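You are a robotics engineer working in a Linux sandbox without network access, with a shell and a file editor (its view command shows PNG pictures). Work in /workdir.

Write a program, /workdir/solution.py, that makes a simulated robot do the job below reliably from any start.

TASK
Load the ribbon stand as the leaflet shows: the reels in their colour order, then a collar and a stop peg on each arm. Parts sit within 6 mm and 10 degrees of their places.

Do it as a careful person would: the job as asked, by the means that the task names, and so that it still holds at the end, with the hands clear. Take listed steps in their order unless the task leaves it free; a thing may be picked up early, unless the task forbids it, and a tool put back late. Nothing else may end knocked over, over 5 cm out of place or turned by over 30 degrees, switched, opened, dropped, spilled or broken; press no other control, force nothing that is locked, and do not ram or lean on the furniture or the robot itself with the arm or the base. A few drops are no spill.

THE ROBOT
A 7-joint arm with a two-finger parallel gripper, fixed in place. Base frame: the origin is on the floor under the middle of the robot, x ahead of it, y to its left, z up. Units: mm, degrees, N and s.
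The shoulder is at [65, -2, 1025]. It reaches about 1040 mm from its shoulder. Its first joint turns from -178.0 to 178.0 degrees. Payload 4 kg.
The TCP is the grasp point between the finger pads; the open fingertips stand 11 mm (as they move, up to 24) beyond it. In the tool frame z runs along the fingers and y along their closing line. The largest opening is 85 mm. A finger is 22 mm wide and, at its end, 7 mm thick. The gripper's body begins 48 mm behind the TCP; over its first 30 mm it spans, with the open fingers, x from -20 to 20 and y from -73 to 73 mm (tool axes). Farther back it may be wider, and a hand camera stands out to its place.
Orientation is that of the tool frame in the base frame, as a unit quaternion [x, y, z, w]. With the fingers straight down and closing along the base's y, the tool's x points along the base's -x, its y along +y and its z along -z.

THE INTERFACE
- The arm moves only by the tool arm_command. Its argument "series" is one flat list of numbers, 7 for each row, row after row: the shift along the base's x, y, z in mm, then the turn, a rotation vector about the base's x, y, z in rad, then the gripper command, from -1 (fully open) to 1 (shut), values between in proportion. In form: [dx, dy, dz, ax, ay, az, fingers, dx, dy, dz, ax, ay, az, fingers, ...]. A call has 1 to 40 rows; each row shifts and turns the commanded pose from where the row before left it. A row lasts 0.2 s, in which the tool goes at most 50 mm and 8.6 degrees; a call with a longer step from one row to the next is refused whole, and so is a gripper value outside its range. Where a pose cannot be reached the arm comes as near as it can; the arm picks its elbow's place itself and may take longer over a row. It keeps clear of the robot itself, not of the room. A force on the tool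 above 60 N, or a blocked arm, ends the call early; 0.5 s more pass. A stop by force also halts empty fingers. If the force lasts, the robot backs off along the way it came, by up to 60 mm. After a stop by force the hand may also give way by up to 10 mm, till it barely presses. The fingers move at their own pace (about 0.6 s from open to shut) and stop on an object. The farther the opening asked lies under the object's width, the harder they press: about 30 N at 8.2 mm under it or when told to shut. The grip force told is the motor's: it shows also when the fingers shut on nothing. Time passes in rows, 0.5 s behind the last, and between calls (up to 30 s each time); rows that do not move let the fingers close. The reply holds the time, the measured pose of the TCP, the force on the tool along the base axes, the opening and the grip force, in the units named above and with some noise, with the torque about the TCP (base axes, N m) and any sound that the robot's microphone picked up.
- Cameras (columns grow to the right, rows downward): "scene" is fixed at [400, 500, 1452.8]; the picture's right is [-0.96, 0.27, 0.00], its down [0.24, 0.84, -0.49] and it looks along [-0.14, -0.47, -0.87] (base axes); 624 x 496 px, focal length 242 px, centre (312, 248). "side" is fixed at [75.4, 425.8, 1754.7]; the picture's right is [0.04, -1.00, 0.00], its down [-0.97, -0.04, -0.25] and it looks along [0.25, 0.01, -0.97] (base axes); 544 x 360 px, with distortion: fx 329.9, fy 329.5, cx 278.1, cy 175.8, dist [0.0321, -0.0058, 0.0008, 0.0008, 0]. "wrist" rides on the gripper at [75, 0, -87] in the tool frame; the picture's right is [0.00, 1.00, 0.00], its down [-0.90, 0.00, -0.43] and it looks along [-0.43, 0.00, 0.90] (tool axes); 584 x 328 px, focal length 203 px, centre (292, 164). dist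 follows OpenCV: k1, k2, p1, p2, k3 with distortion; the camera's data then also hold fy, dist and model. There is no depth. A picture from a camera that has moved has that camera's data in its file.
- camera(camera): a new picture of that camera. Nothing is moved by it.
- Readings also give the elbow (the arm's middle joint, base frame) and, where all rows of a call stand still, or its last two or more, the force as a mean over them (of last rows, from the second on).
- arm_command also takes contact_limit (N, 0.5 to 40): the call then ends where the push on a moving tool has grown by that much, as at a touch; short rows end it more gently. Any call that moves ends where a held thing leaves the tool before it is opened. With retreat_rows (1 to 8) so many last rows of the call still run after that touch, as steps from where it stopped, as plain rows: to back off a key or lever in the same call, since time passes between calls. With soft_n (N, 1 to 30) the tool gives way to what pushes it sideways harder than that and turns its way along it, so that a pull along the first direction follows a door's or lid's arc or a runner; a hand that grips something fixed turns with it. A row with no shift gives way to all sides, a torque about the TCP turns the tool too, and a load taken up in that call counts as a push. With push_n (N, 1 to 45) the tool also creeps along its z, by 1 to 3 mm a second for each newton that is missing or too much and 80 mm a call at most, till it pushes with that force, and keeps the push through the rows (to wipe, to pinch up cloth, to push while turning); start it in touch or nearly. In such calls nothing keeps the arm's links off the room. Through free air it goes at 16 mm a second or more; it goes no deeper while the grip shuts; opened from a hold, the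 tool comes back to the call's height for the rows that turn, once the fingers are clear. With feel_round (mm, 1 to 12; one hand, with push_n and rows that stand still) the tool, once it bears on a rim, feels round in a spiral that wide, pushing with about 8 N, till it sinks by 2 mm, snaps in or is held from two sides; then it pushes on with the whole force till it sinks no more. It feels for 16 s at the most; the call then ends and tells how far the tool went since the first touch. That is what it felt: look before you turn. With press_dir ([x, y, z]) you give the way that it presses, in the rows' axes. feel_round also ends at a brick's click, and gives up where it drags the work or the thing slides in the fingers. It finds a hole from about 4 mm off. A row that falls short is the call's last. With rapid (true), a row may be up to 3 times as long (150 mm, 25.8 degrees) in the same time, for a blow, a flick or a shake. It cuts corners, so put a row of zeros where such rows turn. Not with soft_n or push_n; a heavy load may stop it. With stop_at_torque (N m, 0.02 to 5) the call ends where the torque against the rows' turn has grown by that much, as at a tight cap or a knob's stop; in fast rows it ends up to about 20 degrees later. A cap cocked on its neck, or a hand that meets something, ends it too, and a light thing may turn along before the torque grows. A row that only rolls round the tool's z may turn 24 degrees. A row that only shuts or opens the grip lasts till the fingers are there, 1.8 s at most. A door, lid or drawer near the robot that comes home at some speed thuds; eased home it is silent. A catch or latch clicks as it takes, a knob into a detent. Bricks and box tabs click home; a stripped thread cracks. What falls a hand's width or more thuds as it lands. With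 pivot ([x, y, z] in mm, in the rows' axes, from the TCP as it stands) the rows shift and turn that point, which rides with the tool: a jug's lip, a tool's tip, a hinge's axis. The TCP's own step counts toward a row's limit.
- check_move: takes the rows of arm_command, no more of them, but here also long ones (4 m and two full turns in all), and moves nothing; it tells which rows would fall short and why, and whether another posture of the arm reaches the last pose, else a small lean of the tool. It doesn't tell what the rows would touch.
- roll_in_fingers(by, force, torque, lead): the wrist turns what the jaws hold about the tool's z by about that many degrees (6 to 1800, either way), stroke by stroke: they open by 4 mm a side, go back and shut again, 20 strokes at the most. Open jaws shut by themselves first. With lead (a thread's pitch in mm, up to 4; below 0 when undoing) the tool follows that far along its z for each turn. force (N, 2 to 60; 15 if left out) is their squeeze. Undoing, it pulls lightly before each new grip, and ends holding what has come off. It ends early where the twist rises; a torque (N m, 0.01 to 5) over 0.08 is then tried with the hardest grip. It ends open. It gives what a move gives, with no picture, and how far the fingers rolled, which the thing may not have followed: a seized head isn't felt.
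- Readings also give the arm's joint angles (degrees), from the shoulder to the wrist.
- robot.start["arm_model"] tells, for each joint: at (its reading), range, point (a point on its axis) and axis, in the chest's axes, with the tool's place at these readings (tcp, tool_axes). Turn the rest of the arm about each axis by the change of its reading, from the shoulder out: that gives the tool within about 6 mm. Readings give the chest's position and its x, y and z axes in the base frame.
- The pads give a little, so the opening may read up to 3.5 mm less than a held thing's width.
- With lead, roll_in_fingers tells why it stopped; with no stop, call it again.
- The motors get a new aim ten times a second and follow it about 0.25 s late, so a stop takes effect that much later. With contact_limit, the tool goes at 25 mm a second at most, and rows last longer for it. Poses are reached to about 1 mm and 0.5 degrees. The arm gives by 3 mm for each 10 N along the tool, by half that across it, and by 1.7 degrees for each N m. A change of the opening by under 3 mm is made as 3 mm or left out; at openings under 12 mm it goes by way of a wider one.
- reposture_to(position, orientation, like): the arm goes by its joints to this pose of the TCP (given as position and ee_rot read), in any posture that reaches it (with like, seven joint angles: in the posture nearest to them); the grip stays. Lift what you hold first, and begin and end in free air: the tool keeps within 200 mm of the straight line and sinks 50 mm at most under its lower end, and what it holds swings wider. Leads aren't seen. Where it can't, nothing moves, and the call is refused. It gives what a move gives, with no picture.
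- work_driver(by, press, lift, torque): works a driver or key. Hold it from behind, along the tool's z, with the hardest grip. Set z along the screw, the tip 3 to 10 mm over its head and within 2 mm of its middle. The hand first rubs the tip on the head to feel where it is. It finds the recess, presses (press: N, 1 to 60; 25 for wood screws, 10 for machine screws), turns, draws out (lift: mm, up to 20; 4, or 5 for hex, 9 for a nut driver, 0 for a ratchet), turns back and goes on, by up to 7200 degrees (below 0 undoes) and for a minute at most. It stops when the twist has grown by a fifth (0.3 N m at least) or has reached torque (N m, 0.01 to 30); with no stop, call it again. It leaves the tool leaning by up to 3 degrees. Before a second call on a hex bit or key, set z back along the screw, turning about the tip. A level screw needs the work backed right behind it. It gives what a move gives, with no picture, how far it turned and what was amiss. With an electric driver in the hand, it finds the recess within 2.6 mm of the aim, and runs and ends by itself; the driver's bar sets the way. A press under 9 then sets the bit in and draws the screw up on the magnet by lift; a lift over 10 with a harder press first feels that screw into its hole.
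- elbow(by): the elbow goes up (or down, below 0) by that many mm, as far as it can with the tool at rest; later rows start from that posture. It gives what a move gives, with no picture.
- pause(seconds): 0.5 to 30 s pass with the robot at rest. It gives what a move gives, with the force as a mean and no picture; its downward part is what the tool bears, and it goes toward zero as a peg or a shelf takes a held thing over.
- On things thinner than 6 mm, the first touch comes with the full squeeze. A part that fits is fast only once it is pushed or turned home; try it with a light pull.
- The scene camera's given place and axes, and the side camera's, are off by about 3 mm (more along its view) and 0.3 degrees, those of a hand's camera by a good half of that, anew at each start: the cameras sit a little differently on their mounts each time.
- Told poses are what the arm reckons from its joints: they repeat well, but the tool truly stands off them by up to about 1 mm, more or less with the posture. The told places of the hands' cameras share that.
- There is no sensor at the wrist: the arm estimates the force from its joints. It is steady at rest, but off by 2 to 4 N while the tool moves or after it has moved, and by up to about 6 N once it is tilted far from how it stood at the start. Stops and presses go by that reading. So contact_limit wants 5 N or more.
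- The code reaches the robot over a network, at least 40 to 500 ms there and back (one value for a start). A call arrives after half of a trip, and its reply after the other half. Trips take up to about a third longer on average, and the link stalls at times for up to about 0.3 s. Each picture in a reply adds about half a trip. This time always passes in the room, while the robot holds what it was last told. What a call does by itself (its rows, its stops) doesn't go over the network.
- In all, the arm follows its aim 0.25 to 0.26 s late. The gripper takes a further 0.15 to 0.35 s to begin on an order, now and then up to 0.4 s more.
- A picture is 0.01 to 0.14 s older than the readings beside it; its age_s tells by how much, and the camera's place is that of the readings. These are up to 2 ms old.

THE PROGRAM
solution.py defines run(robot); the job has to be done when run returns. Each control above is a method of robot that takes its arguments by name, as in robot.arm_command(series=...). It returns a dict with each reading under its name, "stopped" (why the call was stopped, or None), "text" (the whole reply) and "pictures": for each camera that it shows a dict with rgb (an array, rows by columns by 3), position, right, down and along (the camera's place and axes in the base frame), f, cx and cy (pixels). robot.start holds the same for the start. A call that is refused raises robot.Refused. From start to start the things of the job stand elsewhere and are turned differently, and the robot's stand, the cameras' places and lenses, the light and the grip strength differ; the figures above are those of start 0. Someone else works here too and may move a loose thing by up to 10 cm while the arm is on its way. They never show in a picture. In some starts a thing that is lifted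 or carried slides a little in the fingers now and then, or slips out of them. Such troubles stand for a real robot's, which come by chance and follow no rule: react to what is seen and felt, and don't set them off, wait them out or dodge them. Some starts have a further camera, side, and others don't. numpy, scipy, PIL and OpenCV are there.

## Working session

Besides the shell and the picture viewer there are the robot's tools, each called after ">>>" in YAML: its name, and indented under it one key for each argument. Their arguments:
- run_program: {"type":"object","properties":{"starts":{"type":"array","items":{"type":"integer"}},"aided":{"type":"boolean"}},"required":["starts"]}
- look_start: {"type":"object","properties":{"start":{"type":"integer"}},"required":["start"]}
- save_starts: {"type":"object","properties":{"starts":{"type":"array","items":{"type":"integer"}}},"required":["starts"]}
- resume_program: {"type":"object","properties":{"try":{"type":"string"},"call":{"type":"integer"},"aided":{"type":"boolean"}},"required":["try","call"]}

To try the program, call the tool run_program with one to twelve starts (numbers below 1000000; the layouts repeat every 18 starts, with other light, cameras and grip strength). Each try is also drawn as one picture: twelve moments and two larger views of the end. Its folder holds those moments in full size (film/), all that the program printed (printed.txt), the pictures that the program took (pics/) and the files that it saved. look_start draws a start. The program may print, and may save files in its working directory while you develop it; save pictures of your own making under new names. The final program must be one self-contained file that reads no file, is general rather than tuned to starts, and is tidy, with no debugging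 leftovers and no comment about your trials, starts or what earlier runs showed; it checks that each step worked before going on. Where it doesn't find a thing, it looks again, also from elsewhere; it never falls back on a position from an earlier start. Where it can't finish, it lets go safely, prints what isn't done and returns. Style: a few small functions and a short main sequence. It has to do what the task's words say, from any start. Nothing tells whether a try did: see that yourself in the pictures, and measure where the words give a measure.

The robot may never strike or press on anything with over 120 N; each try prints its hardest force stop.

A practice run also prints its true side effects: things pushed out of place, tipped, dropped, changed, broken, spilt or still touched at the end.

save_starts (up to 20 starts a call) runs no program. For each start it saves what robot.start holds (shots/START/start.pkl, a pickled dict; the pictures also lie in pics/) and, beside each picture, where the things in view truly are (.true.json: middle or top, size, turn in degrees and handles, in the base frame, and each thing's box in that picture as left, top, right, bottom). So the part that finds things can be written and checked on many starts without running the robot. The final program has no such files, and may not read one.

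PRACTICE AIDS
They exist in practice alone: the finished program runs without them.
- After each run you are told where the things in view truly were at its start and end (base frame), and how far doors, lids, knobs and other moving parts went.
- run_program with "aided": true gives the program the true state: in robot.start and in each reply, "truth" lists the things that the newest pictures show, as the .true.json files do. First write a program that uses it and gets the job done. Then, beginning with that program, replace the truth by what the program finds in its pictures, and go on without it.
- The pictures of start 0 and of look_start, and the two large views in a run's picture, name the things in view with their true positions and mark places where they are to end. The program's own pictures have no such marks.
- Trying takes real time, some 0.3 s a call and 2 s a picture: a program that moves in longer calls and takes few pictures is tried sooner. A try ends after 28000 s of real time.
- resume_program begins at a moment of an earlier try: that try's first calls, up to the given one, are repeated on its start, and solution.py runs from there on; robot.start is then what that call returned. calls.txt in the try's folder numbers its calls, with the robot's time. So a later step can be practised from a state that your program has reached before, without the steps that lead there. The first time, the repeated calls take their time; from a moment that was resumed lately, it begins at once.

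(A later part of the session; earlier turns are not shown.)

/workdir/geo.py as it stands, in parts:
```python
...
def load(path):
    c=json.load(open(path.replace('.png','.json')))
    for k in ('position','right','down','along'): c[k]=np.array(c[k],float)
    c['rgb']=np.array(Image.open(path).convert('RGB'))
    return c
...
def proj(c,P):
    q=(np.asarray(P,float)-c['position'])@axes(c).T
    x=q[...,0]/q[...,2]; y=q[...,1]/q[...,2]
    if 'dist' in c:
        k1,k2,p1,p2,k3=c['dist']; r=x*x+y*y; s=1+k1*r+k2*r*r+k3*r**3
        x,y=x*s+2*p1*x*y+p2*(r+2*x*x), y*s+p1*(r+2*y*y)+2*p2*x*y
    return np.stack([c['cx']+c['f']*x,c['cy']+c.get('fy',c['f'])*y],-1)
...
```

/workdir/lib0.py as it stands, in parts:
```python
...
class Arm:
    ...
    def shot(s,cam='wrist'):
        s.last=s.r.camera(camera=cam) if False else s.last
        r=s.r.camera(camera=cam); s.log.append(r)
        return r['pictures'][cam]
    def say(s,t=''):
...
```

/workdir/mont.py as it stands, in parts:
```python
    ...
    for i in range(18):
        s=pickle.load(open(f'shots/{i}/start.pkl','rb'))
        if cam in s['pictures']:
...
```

View /workdir/v/a.png

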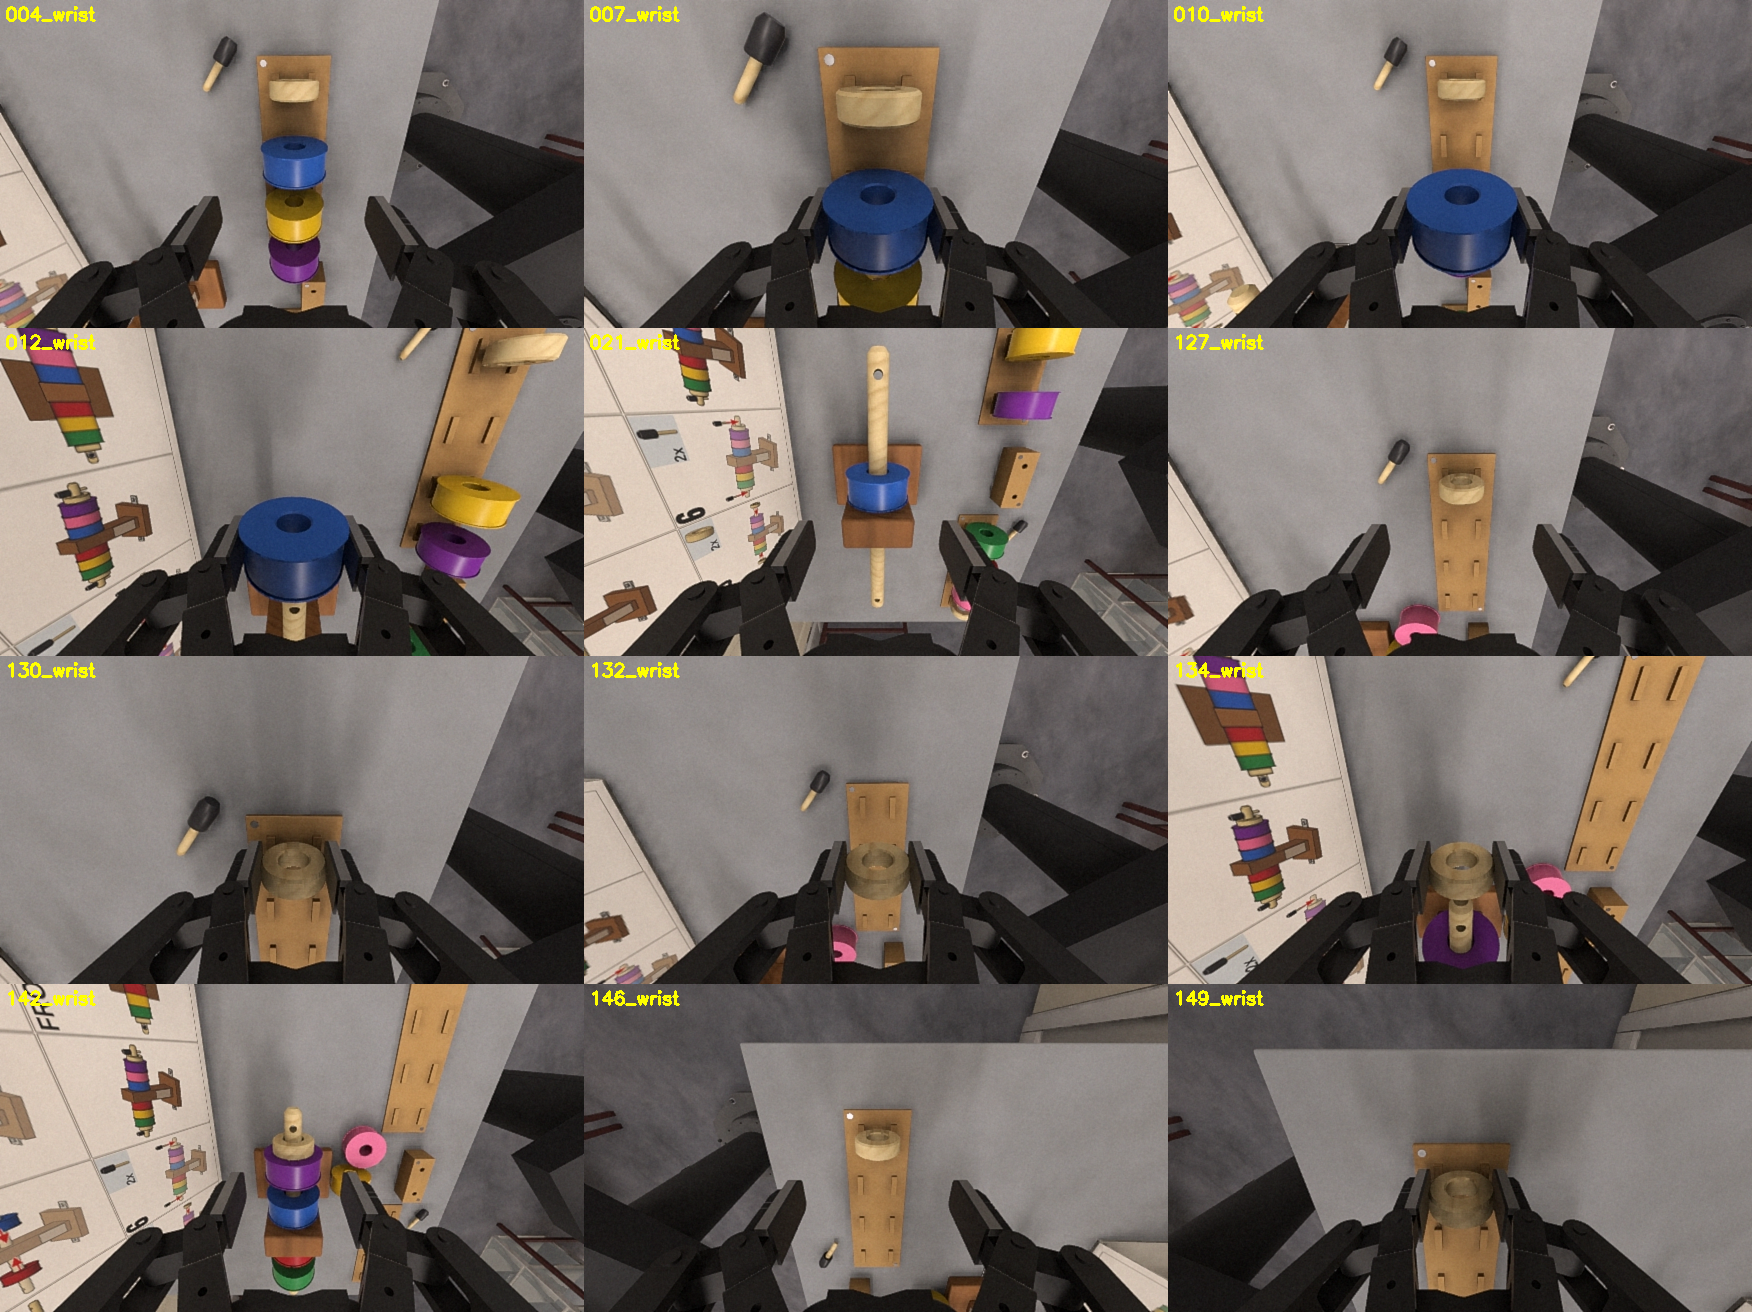

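>>> save_starts:
  starts: [18,19,20,21,22,23,24,25,26,27,28,29,30,31,32,33,34,35]

```text
shots/18: start.pkl, pics/000_scene.true.json, pics/000_wrist.true.json, pics/000_side.true.json
shots/19: start.pkl, pics/000_scene.true.json, pics/000_wrist.true.json, pics/000_side.true.json
shots/20: start.pkl, pics/000_scene.true.json, pics/000_wrist.true.json, pics/000_side.true.json
shots/21: start.pkl, pics/000_scene.true.json, pics/000_wrist.true.json, pics/000_side.true.json
shots/22: start.pkl, pics/000_scene.true.json, pics/000_wrist.true.json, pics/000_side.true.json
shots/23: start.pkl, pics/000_scene.true.json, pics/000_wrist.true.json, pics/000_side.true.json
shots/24: start.pkl, pics/000_scene.true.json, pics/000_wrist.true.json, pics/000_side.true.json
shots/25: start.pkl, pics/000_scene.true.json, pics/000_wrist.true.json, pics/000_side.true.json
shots/26: start.pkl, pics/000_scene.true.json, pics/000_wrist.true.json, pics/000_side.true.json
shots/27: start.pkl, pics/000_scene.true.json, pics/000_wrist.true.json, pics/000_side.true.json
shots/28: start.pkl, pics/000_scene.true.json, pics/000_wrist.true.json, pics/000_side.true.json
shots/29: start.pkl, pics/000_scene.true.json, pics/000_wrist.true.json, pics/000_side.true.json
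shots/30: start.pkl, pics/000_scene.true.json, pics/000_wrist.true.json, pics/000_side.true.json
shots/31: start.pkl, pics/000_scene.true.json, pics/000_wrist.true.json, pics/000_side.true.json
shots/32: start.pkl, pics/000_scene.true.json, pics/000_wrist.true.json, pics/000_side.true.json
shots/33: start.pkl, pics/000_scene.true.json, pics/000_wrist.true.json, pics/000_side.true.json
shots/34: start.pkl, pics/000_scene.true.json, pics/000_wrist.true.json, pics/000_side.true.json
shots/35: start.pkl, pics/000_scene.true.json, pics/000_wrist.true.json, pics/000_side.true.json
```

```bash
cd /workdir; cat > t4.py <<'E'
from geo import *
import os
ims=[]
n=np.array([.7071,.7071,0]);u=np.array([-.7071,.7071,0])
for i in range(36):
    s=pickle.load(open(f'shots/{i}/start.pkl','rb'))
    t=[x for c in s['pictures'] for x in json.load(open(f'shots/{i}/pics/000_{c}.true.json'))['things']]
    cs=np.unique([x['centre'] for x in t if 'collar' in x['name']],axis=0); C=cs.mean(0)*[1,1,0]
    pg=np.unique([x['centre']+[x['yaw']] for x in t if 'peg' in x['name']],axis=0)
    if i<18: print(i,C,[(int((p[:3]-C)@u),int((p[:3]-C)@n),int((p[3]+90-45+180)%360-180)) for p in pg],[(int((x['centre']-C)@u),int((x['centre']-C)@n),x['yaw']) for x in t if x['name']=='leaflet'][:1])
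    else: print(i,C,list(s['pictures']),pg.tolist())
    best=None
    for cam in ('side','scene'):
        if cam not in s['pictures']: continue
        c=s['pictures'][cam]
        a,b=np.meshgrid(np.arange(130,-330,-1.5),np.arange(250,0,-1.5))
        P=C+a[...,None]*u+(270+b[...,None]*.55)*n+(735+b[...,None]*.83)*np.array([0,0,1])
        q=proj(c,P).astype(np.float32); im=cv2.remap(c['rgb'],q[...,0],q[...,1],cv2.INTER_CUBIC)
        sc=(im.min(2)>150).mean()
        if best is None or sc>best[0]: best=(sc,im)
    im=best[1].copy(); cv2.putText(im,str(i),(2,15),0,.6,(255,0,0),2); ims.append(im)
cv2.imwrite('v/a.png',np.vstack([np.hstack(ims[k:k+6]) for k in range(0,36,6)])[...,::-1])
E
python3 t4.py
```

```text
0 [334.5 391.    0. ] [(100, -63, 62), (-286, 63, 53)] []
1 [476.  320.5   0. ] [(110, 99, 56), (-95, -90, -147)] []
2 [370.  426.5   0. ] [(277, -78, -34), (-48, 88, -109)] []
3 [370.  355.5   0. ] [(138, 98, -134), (-90, -71, 125)] []
4 [476.  320.5   0. ] [(254, 166, -123), (-220, -97, -35)] []
5 [405.  320.5   0. ] [(142, -68, 9), (-332, 138, 103)] []
6 [299. 285.   0.] [(120, 127, 179), (-36, 43, 13)] []
7 [476.  320.5   0. ] [(344, 67, 127), (-123, -85, -47)] []
8 [370. 214.   0.] [(34, 51, 130), (-265, -84, -114)] []
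9 [405. 391.   0.] [(215, -78, -107), (142, 107, 153)] []
10 [405. 462.   0.] [(-214, -67, 124), (-200, 114, 130)] []
11 [405.  249.5   0. ] [(56, 73, 67), (-201, -84, -54)] [(42, 395, -40.0)]
12 [440.5 355.5   0. ] [(270, 101, -32), (-246, 45, 8)] []
13 [440.5 355.5   0. ] [(-42, 57, 177), (-186, -81, -17)] []
14 [334.5 320.5   0. ] [(-28, -65, -135), (-202, -74, -13)] []
15 [405. 391.   0.] [(301, 67, 116), (128, 74, -4)] []
16 [440.5 355.5   0. ] [(-79, -74, 110), (6, 42, 71)] []
17 [370.  355.5   0. ] [(2, 50, 78), (-124, -54, 0)] []
18 [334.5 391.    0. ] ['scene', 'wrist', 'side'] [[219.0, 417.0, 737.0, 17.0], [582.0, 234.0, 737.0, 8.0]]
19 [476.  320.5   0. ] ['scene', 'wrist', 'side'] [[468.0, 469.0, 737.0, 11.0], [479.0, 189.0, 737.0, 168.0]]
20 [370.  426.5   0. ] ['scene', 'wrist', 'side'] [[118.0, 567.0, 737.0, -79.0], [467.0, 455.0, 737.0, -154.0]]
21 [370.  355.5   0. ] ['scene', 'wrist', 'side'] [[342.0, 523.0, 737.0, -179.0], [384.0, 241.0, 737.0, 80.0]]
22 [476.  320.5   0. ] ['scene', 'wrist', 'side'] [[414.0, 618.0, 737.0, -168.0], [563.0, 95.0, 737.0, -80.0]]
23 [405.  320.5   0. ] ['scene', 'wrist', 'side'] [[256.0, 373.0, 737.0, -36.0], [738.0, 183.0, 737.0, 58.0]]
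24 [299. 285.   0.] ['scene', 'wrist', 'side'] [[304.0, 461.0, 737.0, 134.0], [355.0, 290.0, 737.0, -32.0]]
25 [476.  320.5   0. ] ['scene', 'wrist', 'side'] [[280.0, 612.0, 737.0, 82.0], [503.0, 173.0, 737.0, -92.0]]
26 [370. 214.   0.] ['scene', 'wrist', 'side'] [[382.0, 275.0, 737.0, 85.0], [498.0, -34.0, 737.0, -159.0]]
27 [405. 391.   0.] ['scene', 'wrist', 'side'] [[197.0, 488.0, 737.0, -152.0], [380.0, 568.0, 737.0, 108.0]]
28 [405. 462.   0.] ['scene', 'wrist', 'side'] [[509.0, 263.0, 737.0, 79.0], [628.0, 401.0, 737.0, 85.0]]
29 [405.  249.5   0. ] ['scene', 'wrist', 'side'] [[417.0, 341.0, 737.0, 22.0], [488.0, 47.0, 737.0, -99.0]]
30 [440.5 355.5   0. ] ['scene', 'wrist', 'side'] [[321.0, 618.0, 737.0, -77.0], [647.0, 213.0, 738.0, -37.0]]
31 [440.5 355.5   0. ] ['scene', 'wrist', 'side'] [[511.0, 366.0, 737.0, 132.0], [515.0, 166.0, 737.0, -62.0]]
32 [334.5 320.5   0. ] ['scene', 'wrist', 'side'] [[309.0, 254.0, 737.0, -180.0], [425.0, 124.0, 737.0, -58.0]]
33 [405. 391.   0.] ['scene', 'wrist', 'side'] [[240.0, 652.0, 737.0, 71.0], [367.0, 535.0, 737.0, -49.0]]
34 [440.5 355.5   0. ] ['scene', 'wrist', 'side'] [[444.0, 247.0, 737.0, 65.0], [466.0, 390.0, 737.0, 26.0]]
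35 [370.  355.5   0. ] ['scene', 'wrist', 'side'] [[404.0, 393.0, 737.0, 33.0], [420.0, 229.0, 737.0, -45.0]]
```

View /workdir/v/a.png

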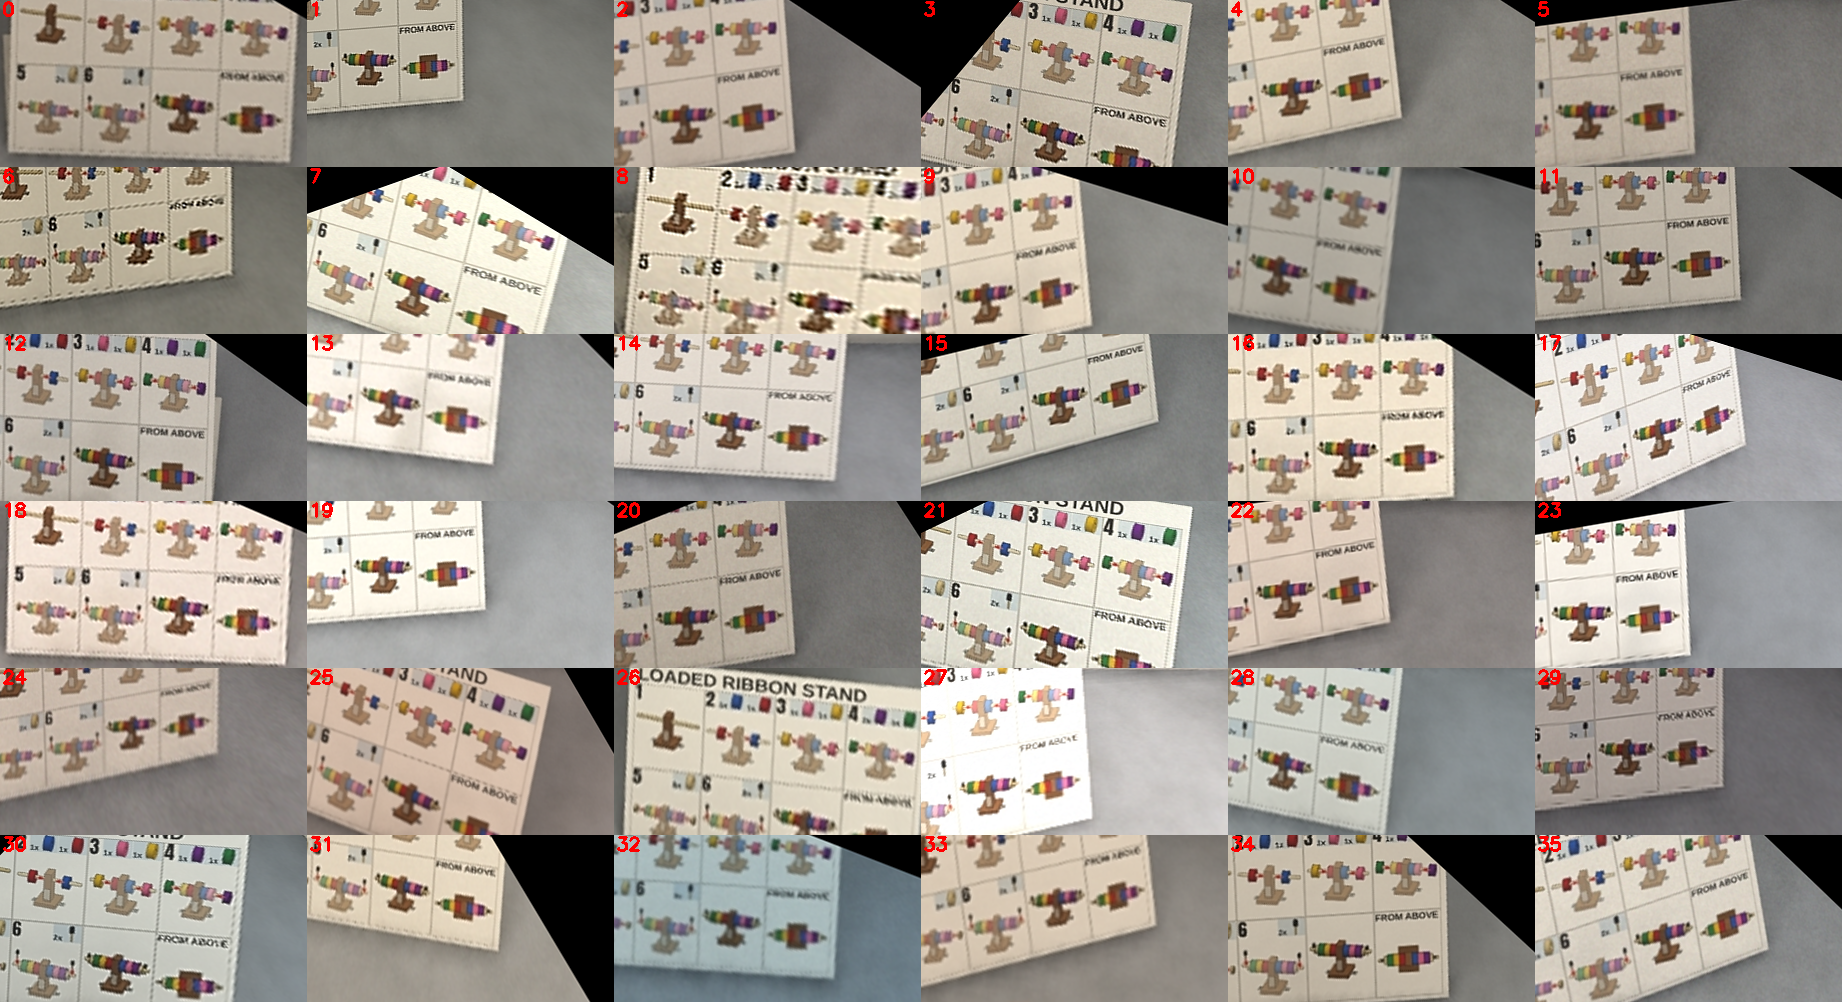

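```bash
cd /workdir; ls; cat lib0.py; cat geo.py; cat mm.py; cat zg.py
```

```text
cal0.npy
geo.py
lib0.py
mm.py
mont.py
pics
runs
shots
solution.py
start0
t1.py
t2.py
t3.py
t4.py
v
zg.py
import numpy as np, pickle
from scipy.spatial.transform import Rotation as Rot
np.set_printoptions(precision=2,suppress=True,linewidth=160)
Z=np.array([0,0,1.0])
def unit(v): v=np.asarray(v,float); return v/np.linalg.norm(v)
def hd(a): a=np.radians(a); return np.array([np.cos(a),np.sin(a),0])
def ori(heading,pitch=0):
    """camera looks toward heading; pitch>0 tips the fingers toward heading"""
    f=hd(heading); p=np.radians(pitch)
    z=-Z*np.cos(p)+f*np.sin(p); x=-f*np.cos(p)-Z*np.sin(p)
    return Rot.from_matrix(np.column_stack([x,np.cross(z,x),z]))
class Arm:
    def __init__(s,robot):
        s.r=robot; s.last=robot.start; s.g=-1; s.log=[]
    @property
    def p(s): return np.array(s.last['position'],float)
    @property
    def R(s): return Rot.from_quat(s.last['ee_rot'])
    def go(s,p=None,R=None,g=None,step=45,rest=0,**kw):
        if g is not None: s.g=g
        d=np.zeros(3) if p is None else np.array(p,float)-s.p; w=np.zeros(3) if R is None else (R*s.R.inv()).as_rotvec()
        n=int(max(1,np.ceil(np.linalg.norm(d)/step),np.ceil(np.degrees(np.linalg.norm(w))/8)))
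        rows=[[*(d/n),*(w/n),s.g]]*n+[[0]*6+[s.g]]*rest
        for i in range(0,len(rows),40):
            s.last=s.r.arm_command(series=[float(x) for r in rows[i:i+40] for x in r],**kw)
            if s.last['stopped']: print('STOP',s.last['stopped']); break
        if 'out of reach' in s.last['text']: print(s.last['text'])
        return s.last
    def fine(s,p,R,n=2,v=False):
        for i in range(n):
            s.go(p,R,rest=1)
            if v: print('  err',s.p-p,np.degrees((s.R*R.inv()).as_rotvec()))
    def cam_at(s,c,R):
        return s.go(np.array(c)-R.apply([75,0,-87]),R,rest=1)
    def shot(s,cam='wrist'):
        s.last=s.r.camera(camera=cam) if False else s.last
        r=s.r.camera(camera=cam); s.log.append(r)
        return r['pictures'][cam]
    def say(s,t=''):
        l=s.last; print(t,'t',l['t'],'p',s.p,'F',l['ft_force'],'w',l['width'],'gf',l['gripper_force'],'q',l['joint angles'])
        for x in l['text'].split('\n'):
            if x.split(':')[0] not in l: print('   >',x[:300])
from scipy.optimize import least_squares
class Kin:
    def __init__(s,start):
        s.m=start['arm_model']; s.c=np.array(start['chest position']); s.A=np.array(start['chest axes'],float).T
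    def fk(s,q):
        m=s.m; p=np.array(m['tcp'],float); R=np.array(m['tool_axes'],float).T
        for i in range(6,-1,-1):
            T=Rot.from_rotvec(np.radians(q[i]-m['at'][i])*unit(m['axis'][i])).as_matrix()
            p=T@(p-m['point'][i])+m['point'][i]; R=T@R
        return s.c+s.A@p, Rot.from_matrix(s.A@R)
    def ik(s,p,R):
        W=p-R.apply([0,0,310]); az=np.degrees(np.arctan2(W[1],W[0]-60))
        full=lambda x:np.insert(x,2,0)
        def res(x):
            P,Q=s.fk(full(x)); return np.r_[P-p,300*(Q*R.inv()).as_rotvec()]
        x=-R.apply([1,0,0]); j7=(180-az+np.degrees(np.arctan2(x[1],x[0]))+180)%360-180
        f=least_squares(res,[az,30,70,0,80,j7])
        return (full(f.x)+180)%360-180, np.linalg.norm(f.fun)
def repost(a,p,R):
    q,e=a.k.ik(np.array(p,float),R)
    a.last=a.r.reposture_to(position=[float(x) for x in p],orientation=[float(x) for x in R.as_quat()],like=[float(x) for x in q])
    print('like',q,round(e,1)); a.say('repost')
def grip(w): return 1-2*w/85.2
import numpy as np, json, cv2, pickle
from PIL import Image
def load(path):
    c=json.load(open(path.replace('.png','.json')))
    for k in ('position','right','down','along'): c[k]=np.array(c[k],float)
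    c['rgb']=np.array(Image.open(path).convert('RGB'))
    return c
def axes(c):
    M=np.array([c['right'],c['down'],c['along']],float)
    u,_,v=np.linalg.svd(M); return u@v
def proj(c,P):
    q=(np.asarray(P,float)-c['position'])@axes(c).T
    x=q[...,0]/q[...,2]; y=q[...,1]/q[...,2]
    if 'dist' in c:
        k1,k2,p1,p2,k3=c['dist']; r=x*x+y*y; s=1+k1*r+k2*r*r+k3*r**3
        x,y=x*s+2*p1*x*y+p2*(r+2*x*x), y*s+p1*(r+2*y*y)+2*p2*x*y
    return np.stack([c['cx']+c['f']*x,c['cy']+c.get('fy',c['f'])*y],-1)
def ray(c,uv):
    uv=np.array(uv,float)
    x=(uv[0]-c['cx'])/c['f']; y=(uv[1]-c['cy'])/c.get('fy',c['f'])
    if 'dist' in c:
        K=np.array([[c['f'],0,c['cx']],[0,c['fy'],c['cy']],[0,0,1]])
        x,y=cv2.undistortPoints(uv.reshape(1,1,2),K,np.array(c['dist'],float)).ravel()
    d=np.array([x,y,1])@axes(c); return d/np.linalg.norm(d)
def onz(c,uv,z):
    d=ray(c,uv); return c['position']+d*(z-c['position'][2])/d[2]
def tri(obs):
    A=np.zeros((3,3));b=np.zeros(3)
    for c,uv in obs:
        d=ray(c,uv);M=np.eye(3)-np.outer(d,d);A+=M;b+=M@c['position']
    P=np.linalg.solve(A,b)
    return P.round(1),[ (proj(c,P)-uv).round(1) for c,uv in obs]
def zoom(path,out,box=None,k=3):
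    im=cv2.imread(path)
    if box: im=im[box[1]:box[3],box[0]:box[2]]
    cv2.imwrite(out,cv2.resize(im,None,fx=k,fy=k,interpolation=cv2.INTER_CUBIC))
import sys,cv2,numpy as np,os
out=sys.argv[1]; cols=int(sys.argv[2]); k=float(sys.argv[3]); rot=sys.argv[4]=='r'
ims=[]
for f in sys.argv[5:]:
    im=cv2.imread(f)
    if rot: im=im[::-1,::-1].copy()
    im=cv2.resize(im,None,fx=k,fy=k,interpolation=cv2.INTER_CUBIC)
    cv2.putText(im,os.path.basename(f)[:-4],(5,20),0,0.6,(0,255,255),2); ims.append(im)
h=max(i.shape[0] for i in ims);w=max(i.shape[1] for i in ims)
ims=[cv2.copyMakeBorder(i,0,h-i.shape[0],0,w-i.shape[1],0) for i in ims]
while len(ims)%cols: ims.append(np.zeros_like(ims[0]))
cv2.imwrite(out,np.vstack([np.hstack(ims[i:i+cols]) for i in range(0,len(ims),cols)]))
import sys,cv2,numpy as np
def zg(path,box,k):
    im=cv2.imread(path)[box[1]:box[3],box[0]:box[2]]
    im=cv2.resize(im,None,fx=k,fy=k,interpolation=cv2.INTER_CUBIC)
    st=10 if k>=5 else 20
    for x in range(-(-box[0]//st)*st,box[2],st):
        X=int((x-box[0]+.5)*k); cv2.line(im,(X,0),(X,8),(0,255,255),1); cv2.putText(im,str(x),(X-12,20),0,0.35,(0,255,255),1)
        for y in range(-(-box[1]//st)*st,box[3],st):
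            cv2.circle(im,(X,int((y-box[1]+.5)*k)),1,(255,255,0),-1)
    for y in range(-(-box[1]//st)*st,box[3],st):
        Y=int((y-box[1]+.5)*k); cv2.line(im,(0,Y),(8,Y),(0,255,255),1); cv2.putText(im,str(y),(10,Y+4),0,0.35,(0,255,255),1)
    return im
def stack(rows,out):
    R=[]
    for r in rows:
        h=max(i.shape[0] for i in r); R.append(np.hstack([cv2.copyMakeBorder(i,0,h-i.shape[0],0,4,0) for i in r]))
    w=max(i.shape[1] for i in R)
    cv2.imwrite(out,np.vstack([cv2.copyMakeBorder(i,0,4,0,w-i.shape[1],0) for i in R]))
```

```bash
cd /workdir; cat t2.py; cat solution.py; ls runs 2>/dev/null; ls -d */
```

```text
from geo import *
import glob
from scipy.optimize import least_squares
from scipy.spatial.transform import Rotation as Rot
np.set_printoptions(precision=2,suppress=True,linewidth=160)
fs=sorted(glob.glob('runs/004_start0/pics/*wrist.png'))[1:-3]
P0=np.array([[535.2,423.4,848.5],[368.6,590.8,848.5],[302.1,387.9,763.1],[333.1,357,763.2]])
obs=[]
for f in fs:
    if f[-13:-10] in('014','039','064','067','070'): continue
    c=load(f); g=c['rgb'].astype(float)[...,0]
    for k,P in enumerate(P0):
        uv=proj(c,P); d=(P-c['position'])@c['along']; r=3.5*c['f']/d
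        if d<0 or not(15<uv[0]<570 and 12<uv[1]<315): continue
        x,y=uv.astype(int); R=int(r*1.5+3)
        w=g[y-R:y+R+1,x-R:x+R+1]
        hi=np.percentile(w,70); 
        if hi<100: continue
        lab=cv2.connectedComponents((w<hi*0.6).astype(np.uint8))[1]
        yy,xx=np.mgrid[y-R:y+R+1,x-R:x+R+1]
        dd=np.hypot(xx+.5-uv[0],yy+.5-uv[1]); dd[lab==0]=99
        if dd.min()>3: continue
        m=lab==lab.flat[dd.argmin()]
        if m[0].any() or m[-1].any() or m[:,0].any() or m[:,-1].any(): continue
        md=cv2.dilate(m.astype(np.uint8),np.ones((3,3)))>0
        lo=w[m].min(); wt=np.clip((hi*.9-w)/(hi*.9-lo),0,1)*md
        q=np.array([(wt*xx).sum(),(wt*yy).sum()])/wt.sum()+.5
        ray_=unit=(P-c['position'])/np.linalg.norm(P-c['position'])
        area=wt.sum()*(d/c['f'])**2*(ray_@c['along'])/abs(ray_[2])
        obs.append((c,k,q,f[-13:-10],2*np.sqrt(area/np.pi)))
def cal(c,x):
    A=axes(c); c=dict(c); c['position']=c['position']+x[:3]@A
    A=Rot.from_rotvec(np.radians(x[3:6])).as_matrix()@A
    c['right'],c['down'],c['along']=A; return c
def res(x,w=1):
    P=x[6:].reshape(-1,3)
    return np.concatenate([proj(cal(c,x),P[k])-q for c,k,q,*_ in obs]+[x[:3]/2*.3*w,x[3:6]/.2*.3*w])
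for w in (1000,1):
    s=least_squares(res,np.r_[np.zeros(6),P0.ravel()],args=(w,),loss='soft_l1',f_scale=.5)
    print(s.x[:6]); P=s.x[6:].reshape(-1,3); print(P, np.linalg.norm(P[0]-P[1]),np.linalg.norm(P[2]-P[3]), np.sqrt((s.fun[:-6]**2).mean()))
    print(np.sqrt(np.diag(np.linalg.inv(s.jac.T@s.jac)))*.3)
for o,r in zip(obs,s.fun.reshape(-1,2)): print(o[3],o[1],o[2],r,round(o[4],2))
np.save('cal0.npy',s.x)
import numpy as np, pickle
from scipy.spatial.transform import Rotation as Rot
np.set_printoptions(precision=2,suppress=True,linewidth=160)
Z=np.array([0,0,1.0])
def unit(v): v=np.asarray(v,float); return v/np.linalg.norm(v)
def hd(a): a=np.radians(a); return np.array([np.cos(a),np.sin(a),0])
def ori(heading,pitch=0):
    """camera looks toward heading; pitch>0 tips the fingers toward heading"""
    f=hd(heading); p=np.radians(pitch)
    z=-Z*np.cos(p)+f*np.sin(p); x=-f*np.cos(p)-Z*np.sin(p)
    return Rot.from_matrix(np.column_stack([x,np.cross(z,x),z]))
class Arm:
    def __init__(s,robot):
        s.r=robot; s.last=robot.start; s.g=-1; s.log=[]
    @property
    def p(s): return np.array(s.last['position'],float)
    @property
    def R(s): return Rot.from_quat(s.last['ee_rot'])
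    def go(s,p=None,R=None,g=None,step=45,rest=0,**kw):
        if g is not None: s.g=g
        d=np.zeros(3) if p is None else np.array(p,float)-s.p; w=np.zeros(3) if R is None else (R*s.R.inv()).as_rotvec()
        n=int(max(1,np.ceil(np.linalg.norm(d)/step),np.ceil(np.degrees(np.linalg.norm(w))/8)))
        rows=[[*(d/n),*(w/n),s.g]]*n+[[0]*6+[s.g]]*rest
        for i in range(0,len(rows),40):
            s.last=s.r.arm_command(series=[float(x) for r in rows[i:i+40] for x in r],**kw)
            if s.last['stopped']: print('STOP',s.last['stopped']); break
        if 'out of reach' in s.last['text']: print(s.last['text'])
        return s.last
    def fine(s,p,R,n=2,v=False):
        for i in range(n):
            s.go(p,R,rest=1)
            if v: print('  err',s.p-p,np.degrees((s.R*R.inv()).as_rotvec()))
    def cam_at(s,c,R):
        return s.go(np.array(c)-R.apply([75,0,-87]),R,rest=1)
    def shot(s,cam='wrist'):
        s.last=s.r.camera(camera=cam) if False else s.last
        r=s.r.camera(camera=cam); s.log.append(r)
        return r['pictures'][cam]
    def say(s,t=''):
        l=s.last; print(t,'t',l['t'],'p',s.p,'F',l['ft_force'],'w',l['width'],'gf',l['gripper_force'],'q',l['joint angles'])
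        for x in l['text'].split('\n'):
            if x.split(':')[0] not in l: print('   >',x[:300])
from scipy.optimize import least_squares
class Kin:
    def __init__(s,start):
        s.m=start['arm_model']; s.c=np.array(start['chest position']); s.A=np.array(start['chest axes'],float).T
    def fk(s,q):
        m=s.m; p=np.array(m['tcp'],float); R=np.array(m['tool_axes'],float).T
        for i in range(6,-1,-1):
            T=Rot.from_rotvec(np.radians(q[i]-m['at'][i])*unit(m['axis'][i])).as_matrix()
            p=T@(p-m['point'][i])+m['point'][i]; R=T@R
        return s.c+s.A@p, Rot.from_matrix(s.A@R)
    def ik(s,p,R):
        W=p-R.apply([0,0,310]); az=np.degrees(np.arctan2(W[1],W[0]-60))
        full=lambda x:np.insert(x,2,0)
        def res(x):
            P,Q=s.fk(full(x)); return np.r_[P-p,300*(Q*R.inv()).as_rotvec()]
        x=-R.apply([1,0,0]); j7=(180-az+np.degrees(np.arctan2(x[1],x[0]))+180)%360-180
        f=least_squares(res,[az,30,70,0,80,j7])
        return (full(f.x)+180)%360-180, np.linalg.norm(f.fun)
def repost(a,p,R):
    q,e=a.k.ik(np.array(p,float),R)
    a.last=a.r.reposture_to(position=[float(x) for x in p],orientation=[float(x) for x in R.as_quat()],like=[float(x) for x in q])
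    print('like',q,round(e,1)); a.say('repost')
def grip(w): return 1-2*w/85.2
def run(robot):
    a=Arm(robot); a.g=1
    HR=np.array([535.88,423.17,847.3]); R=ori(-270,45); f=hd(90); s=hd(0)
    def truth():
        r=robot.camera(camera='wrist')
        for t in r['truth']:
            if 'peg' in t['name'] and t['centre'][2]>800: print('   ',t['centre'],t['tilt'],np.array(t['centre'])-a.p)
    def settle(p):
        for i in range(6):
            a.go(p,R,rest=1)
            if np.linalg.norm((a.p-p)[:2])<0.35: break
    tip=f*20.5-Z*45.5
    for df,ds in [(0,0),(1,0),(-1,0),(0,1),(0,-1),(2,0),(-2,0),(0,2),(0,-2),(3,0),(-3,0),(0,0)]:
        p=HR-tip+f*df+s*ds
        settle(p+Z*3); p0=a.p
        a.go(p0-Z*13,R,step=2,contact_limit=7)
        print(df,ds,'from',p0-(HR-tip),'to',a.p-(HR-tip),a.last['ft_force']); truth()
        if (df,ds)!=(0,0) or not a.log: a.go(p0+Z*2,step=5); a.log.append(1)
    a.go(HR-tip-Z*13,R,step=2,contact_limit=7); a.say(); truth()
    a.go(g=grip(20)); a.say(); truth()
    a.go(a.p-R.apply([0,0,50]),step=15); truth()
002_start1
003_start0
004_start0
005_start0
006_start0
007_start0
pics/
runs/
shots/
start0/
v/
```

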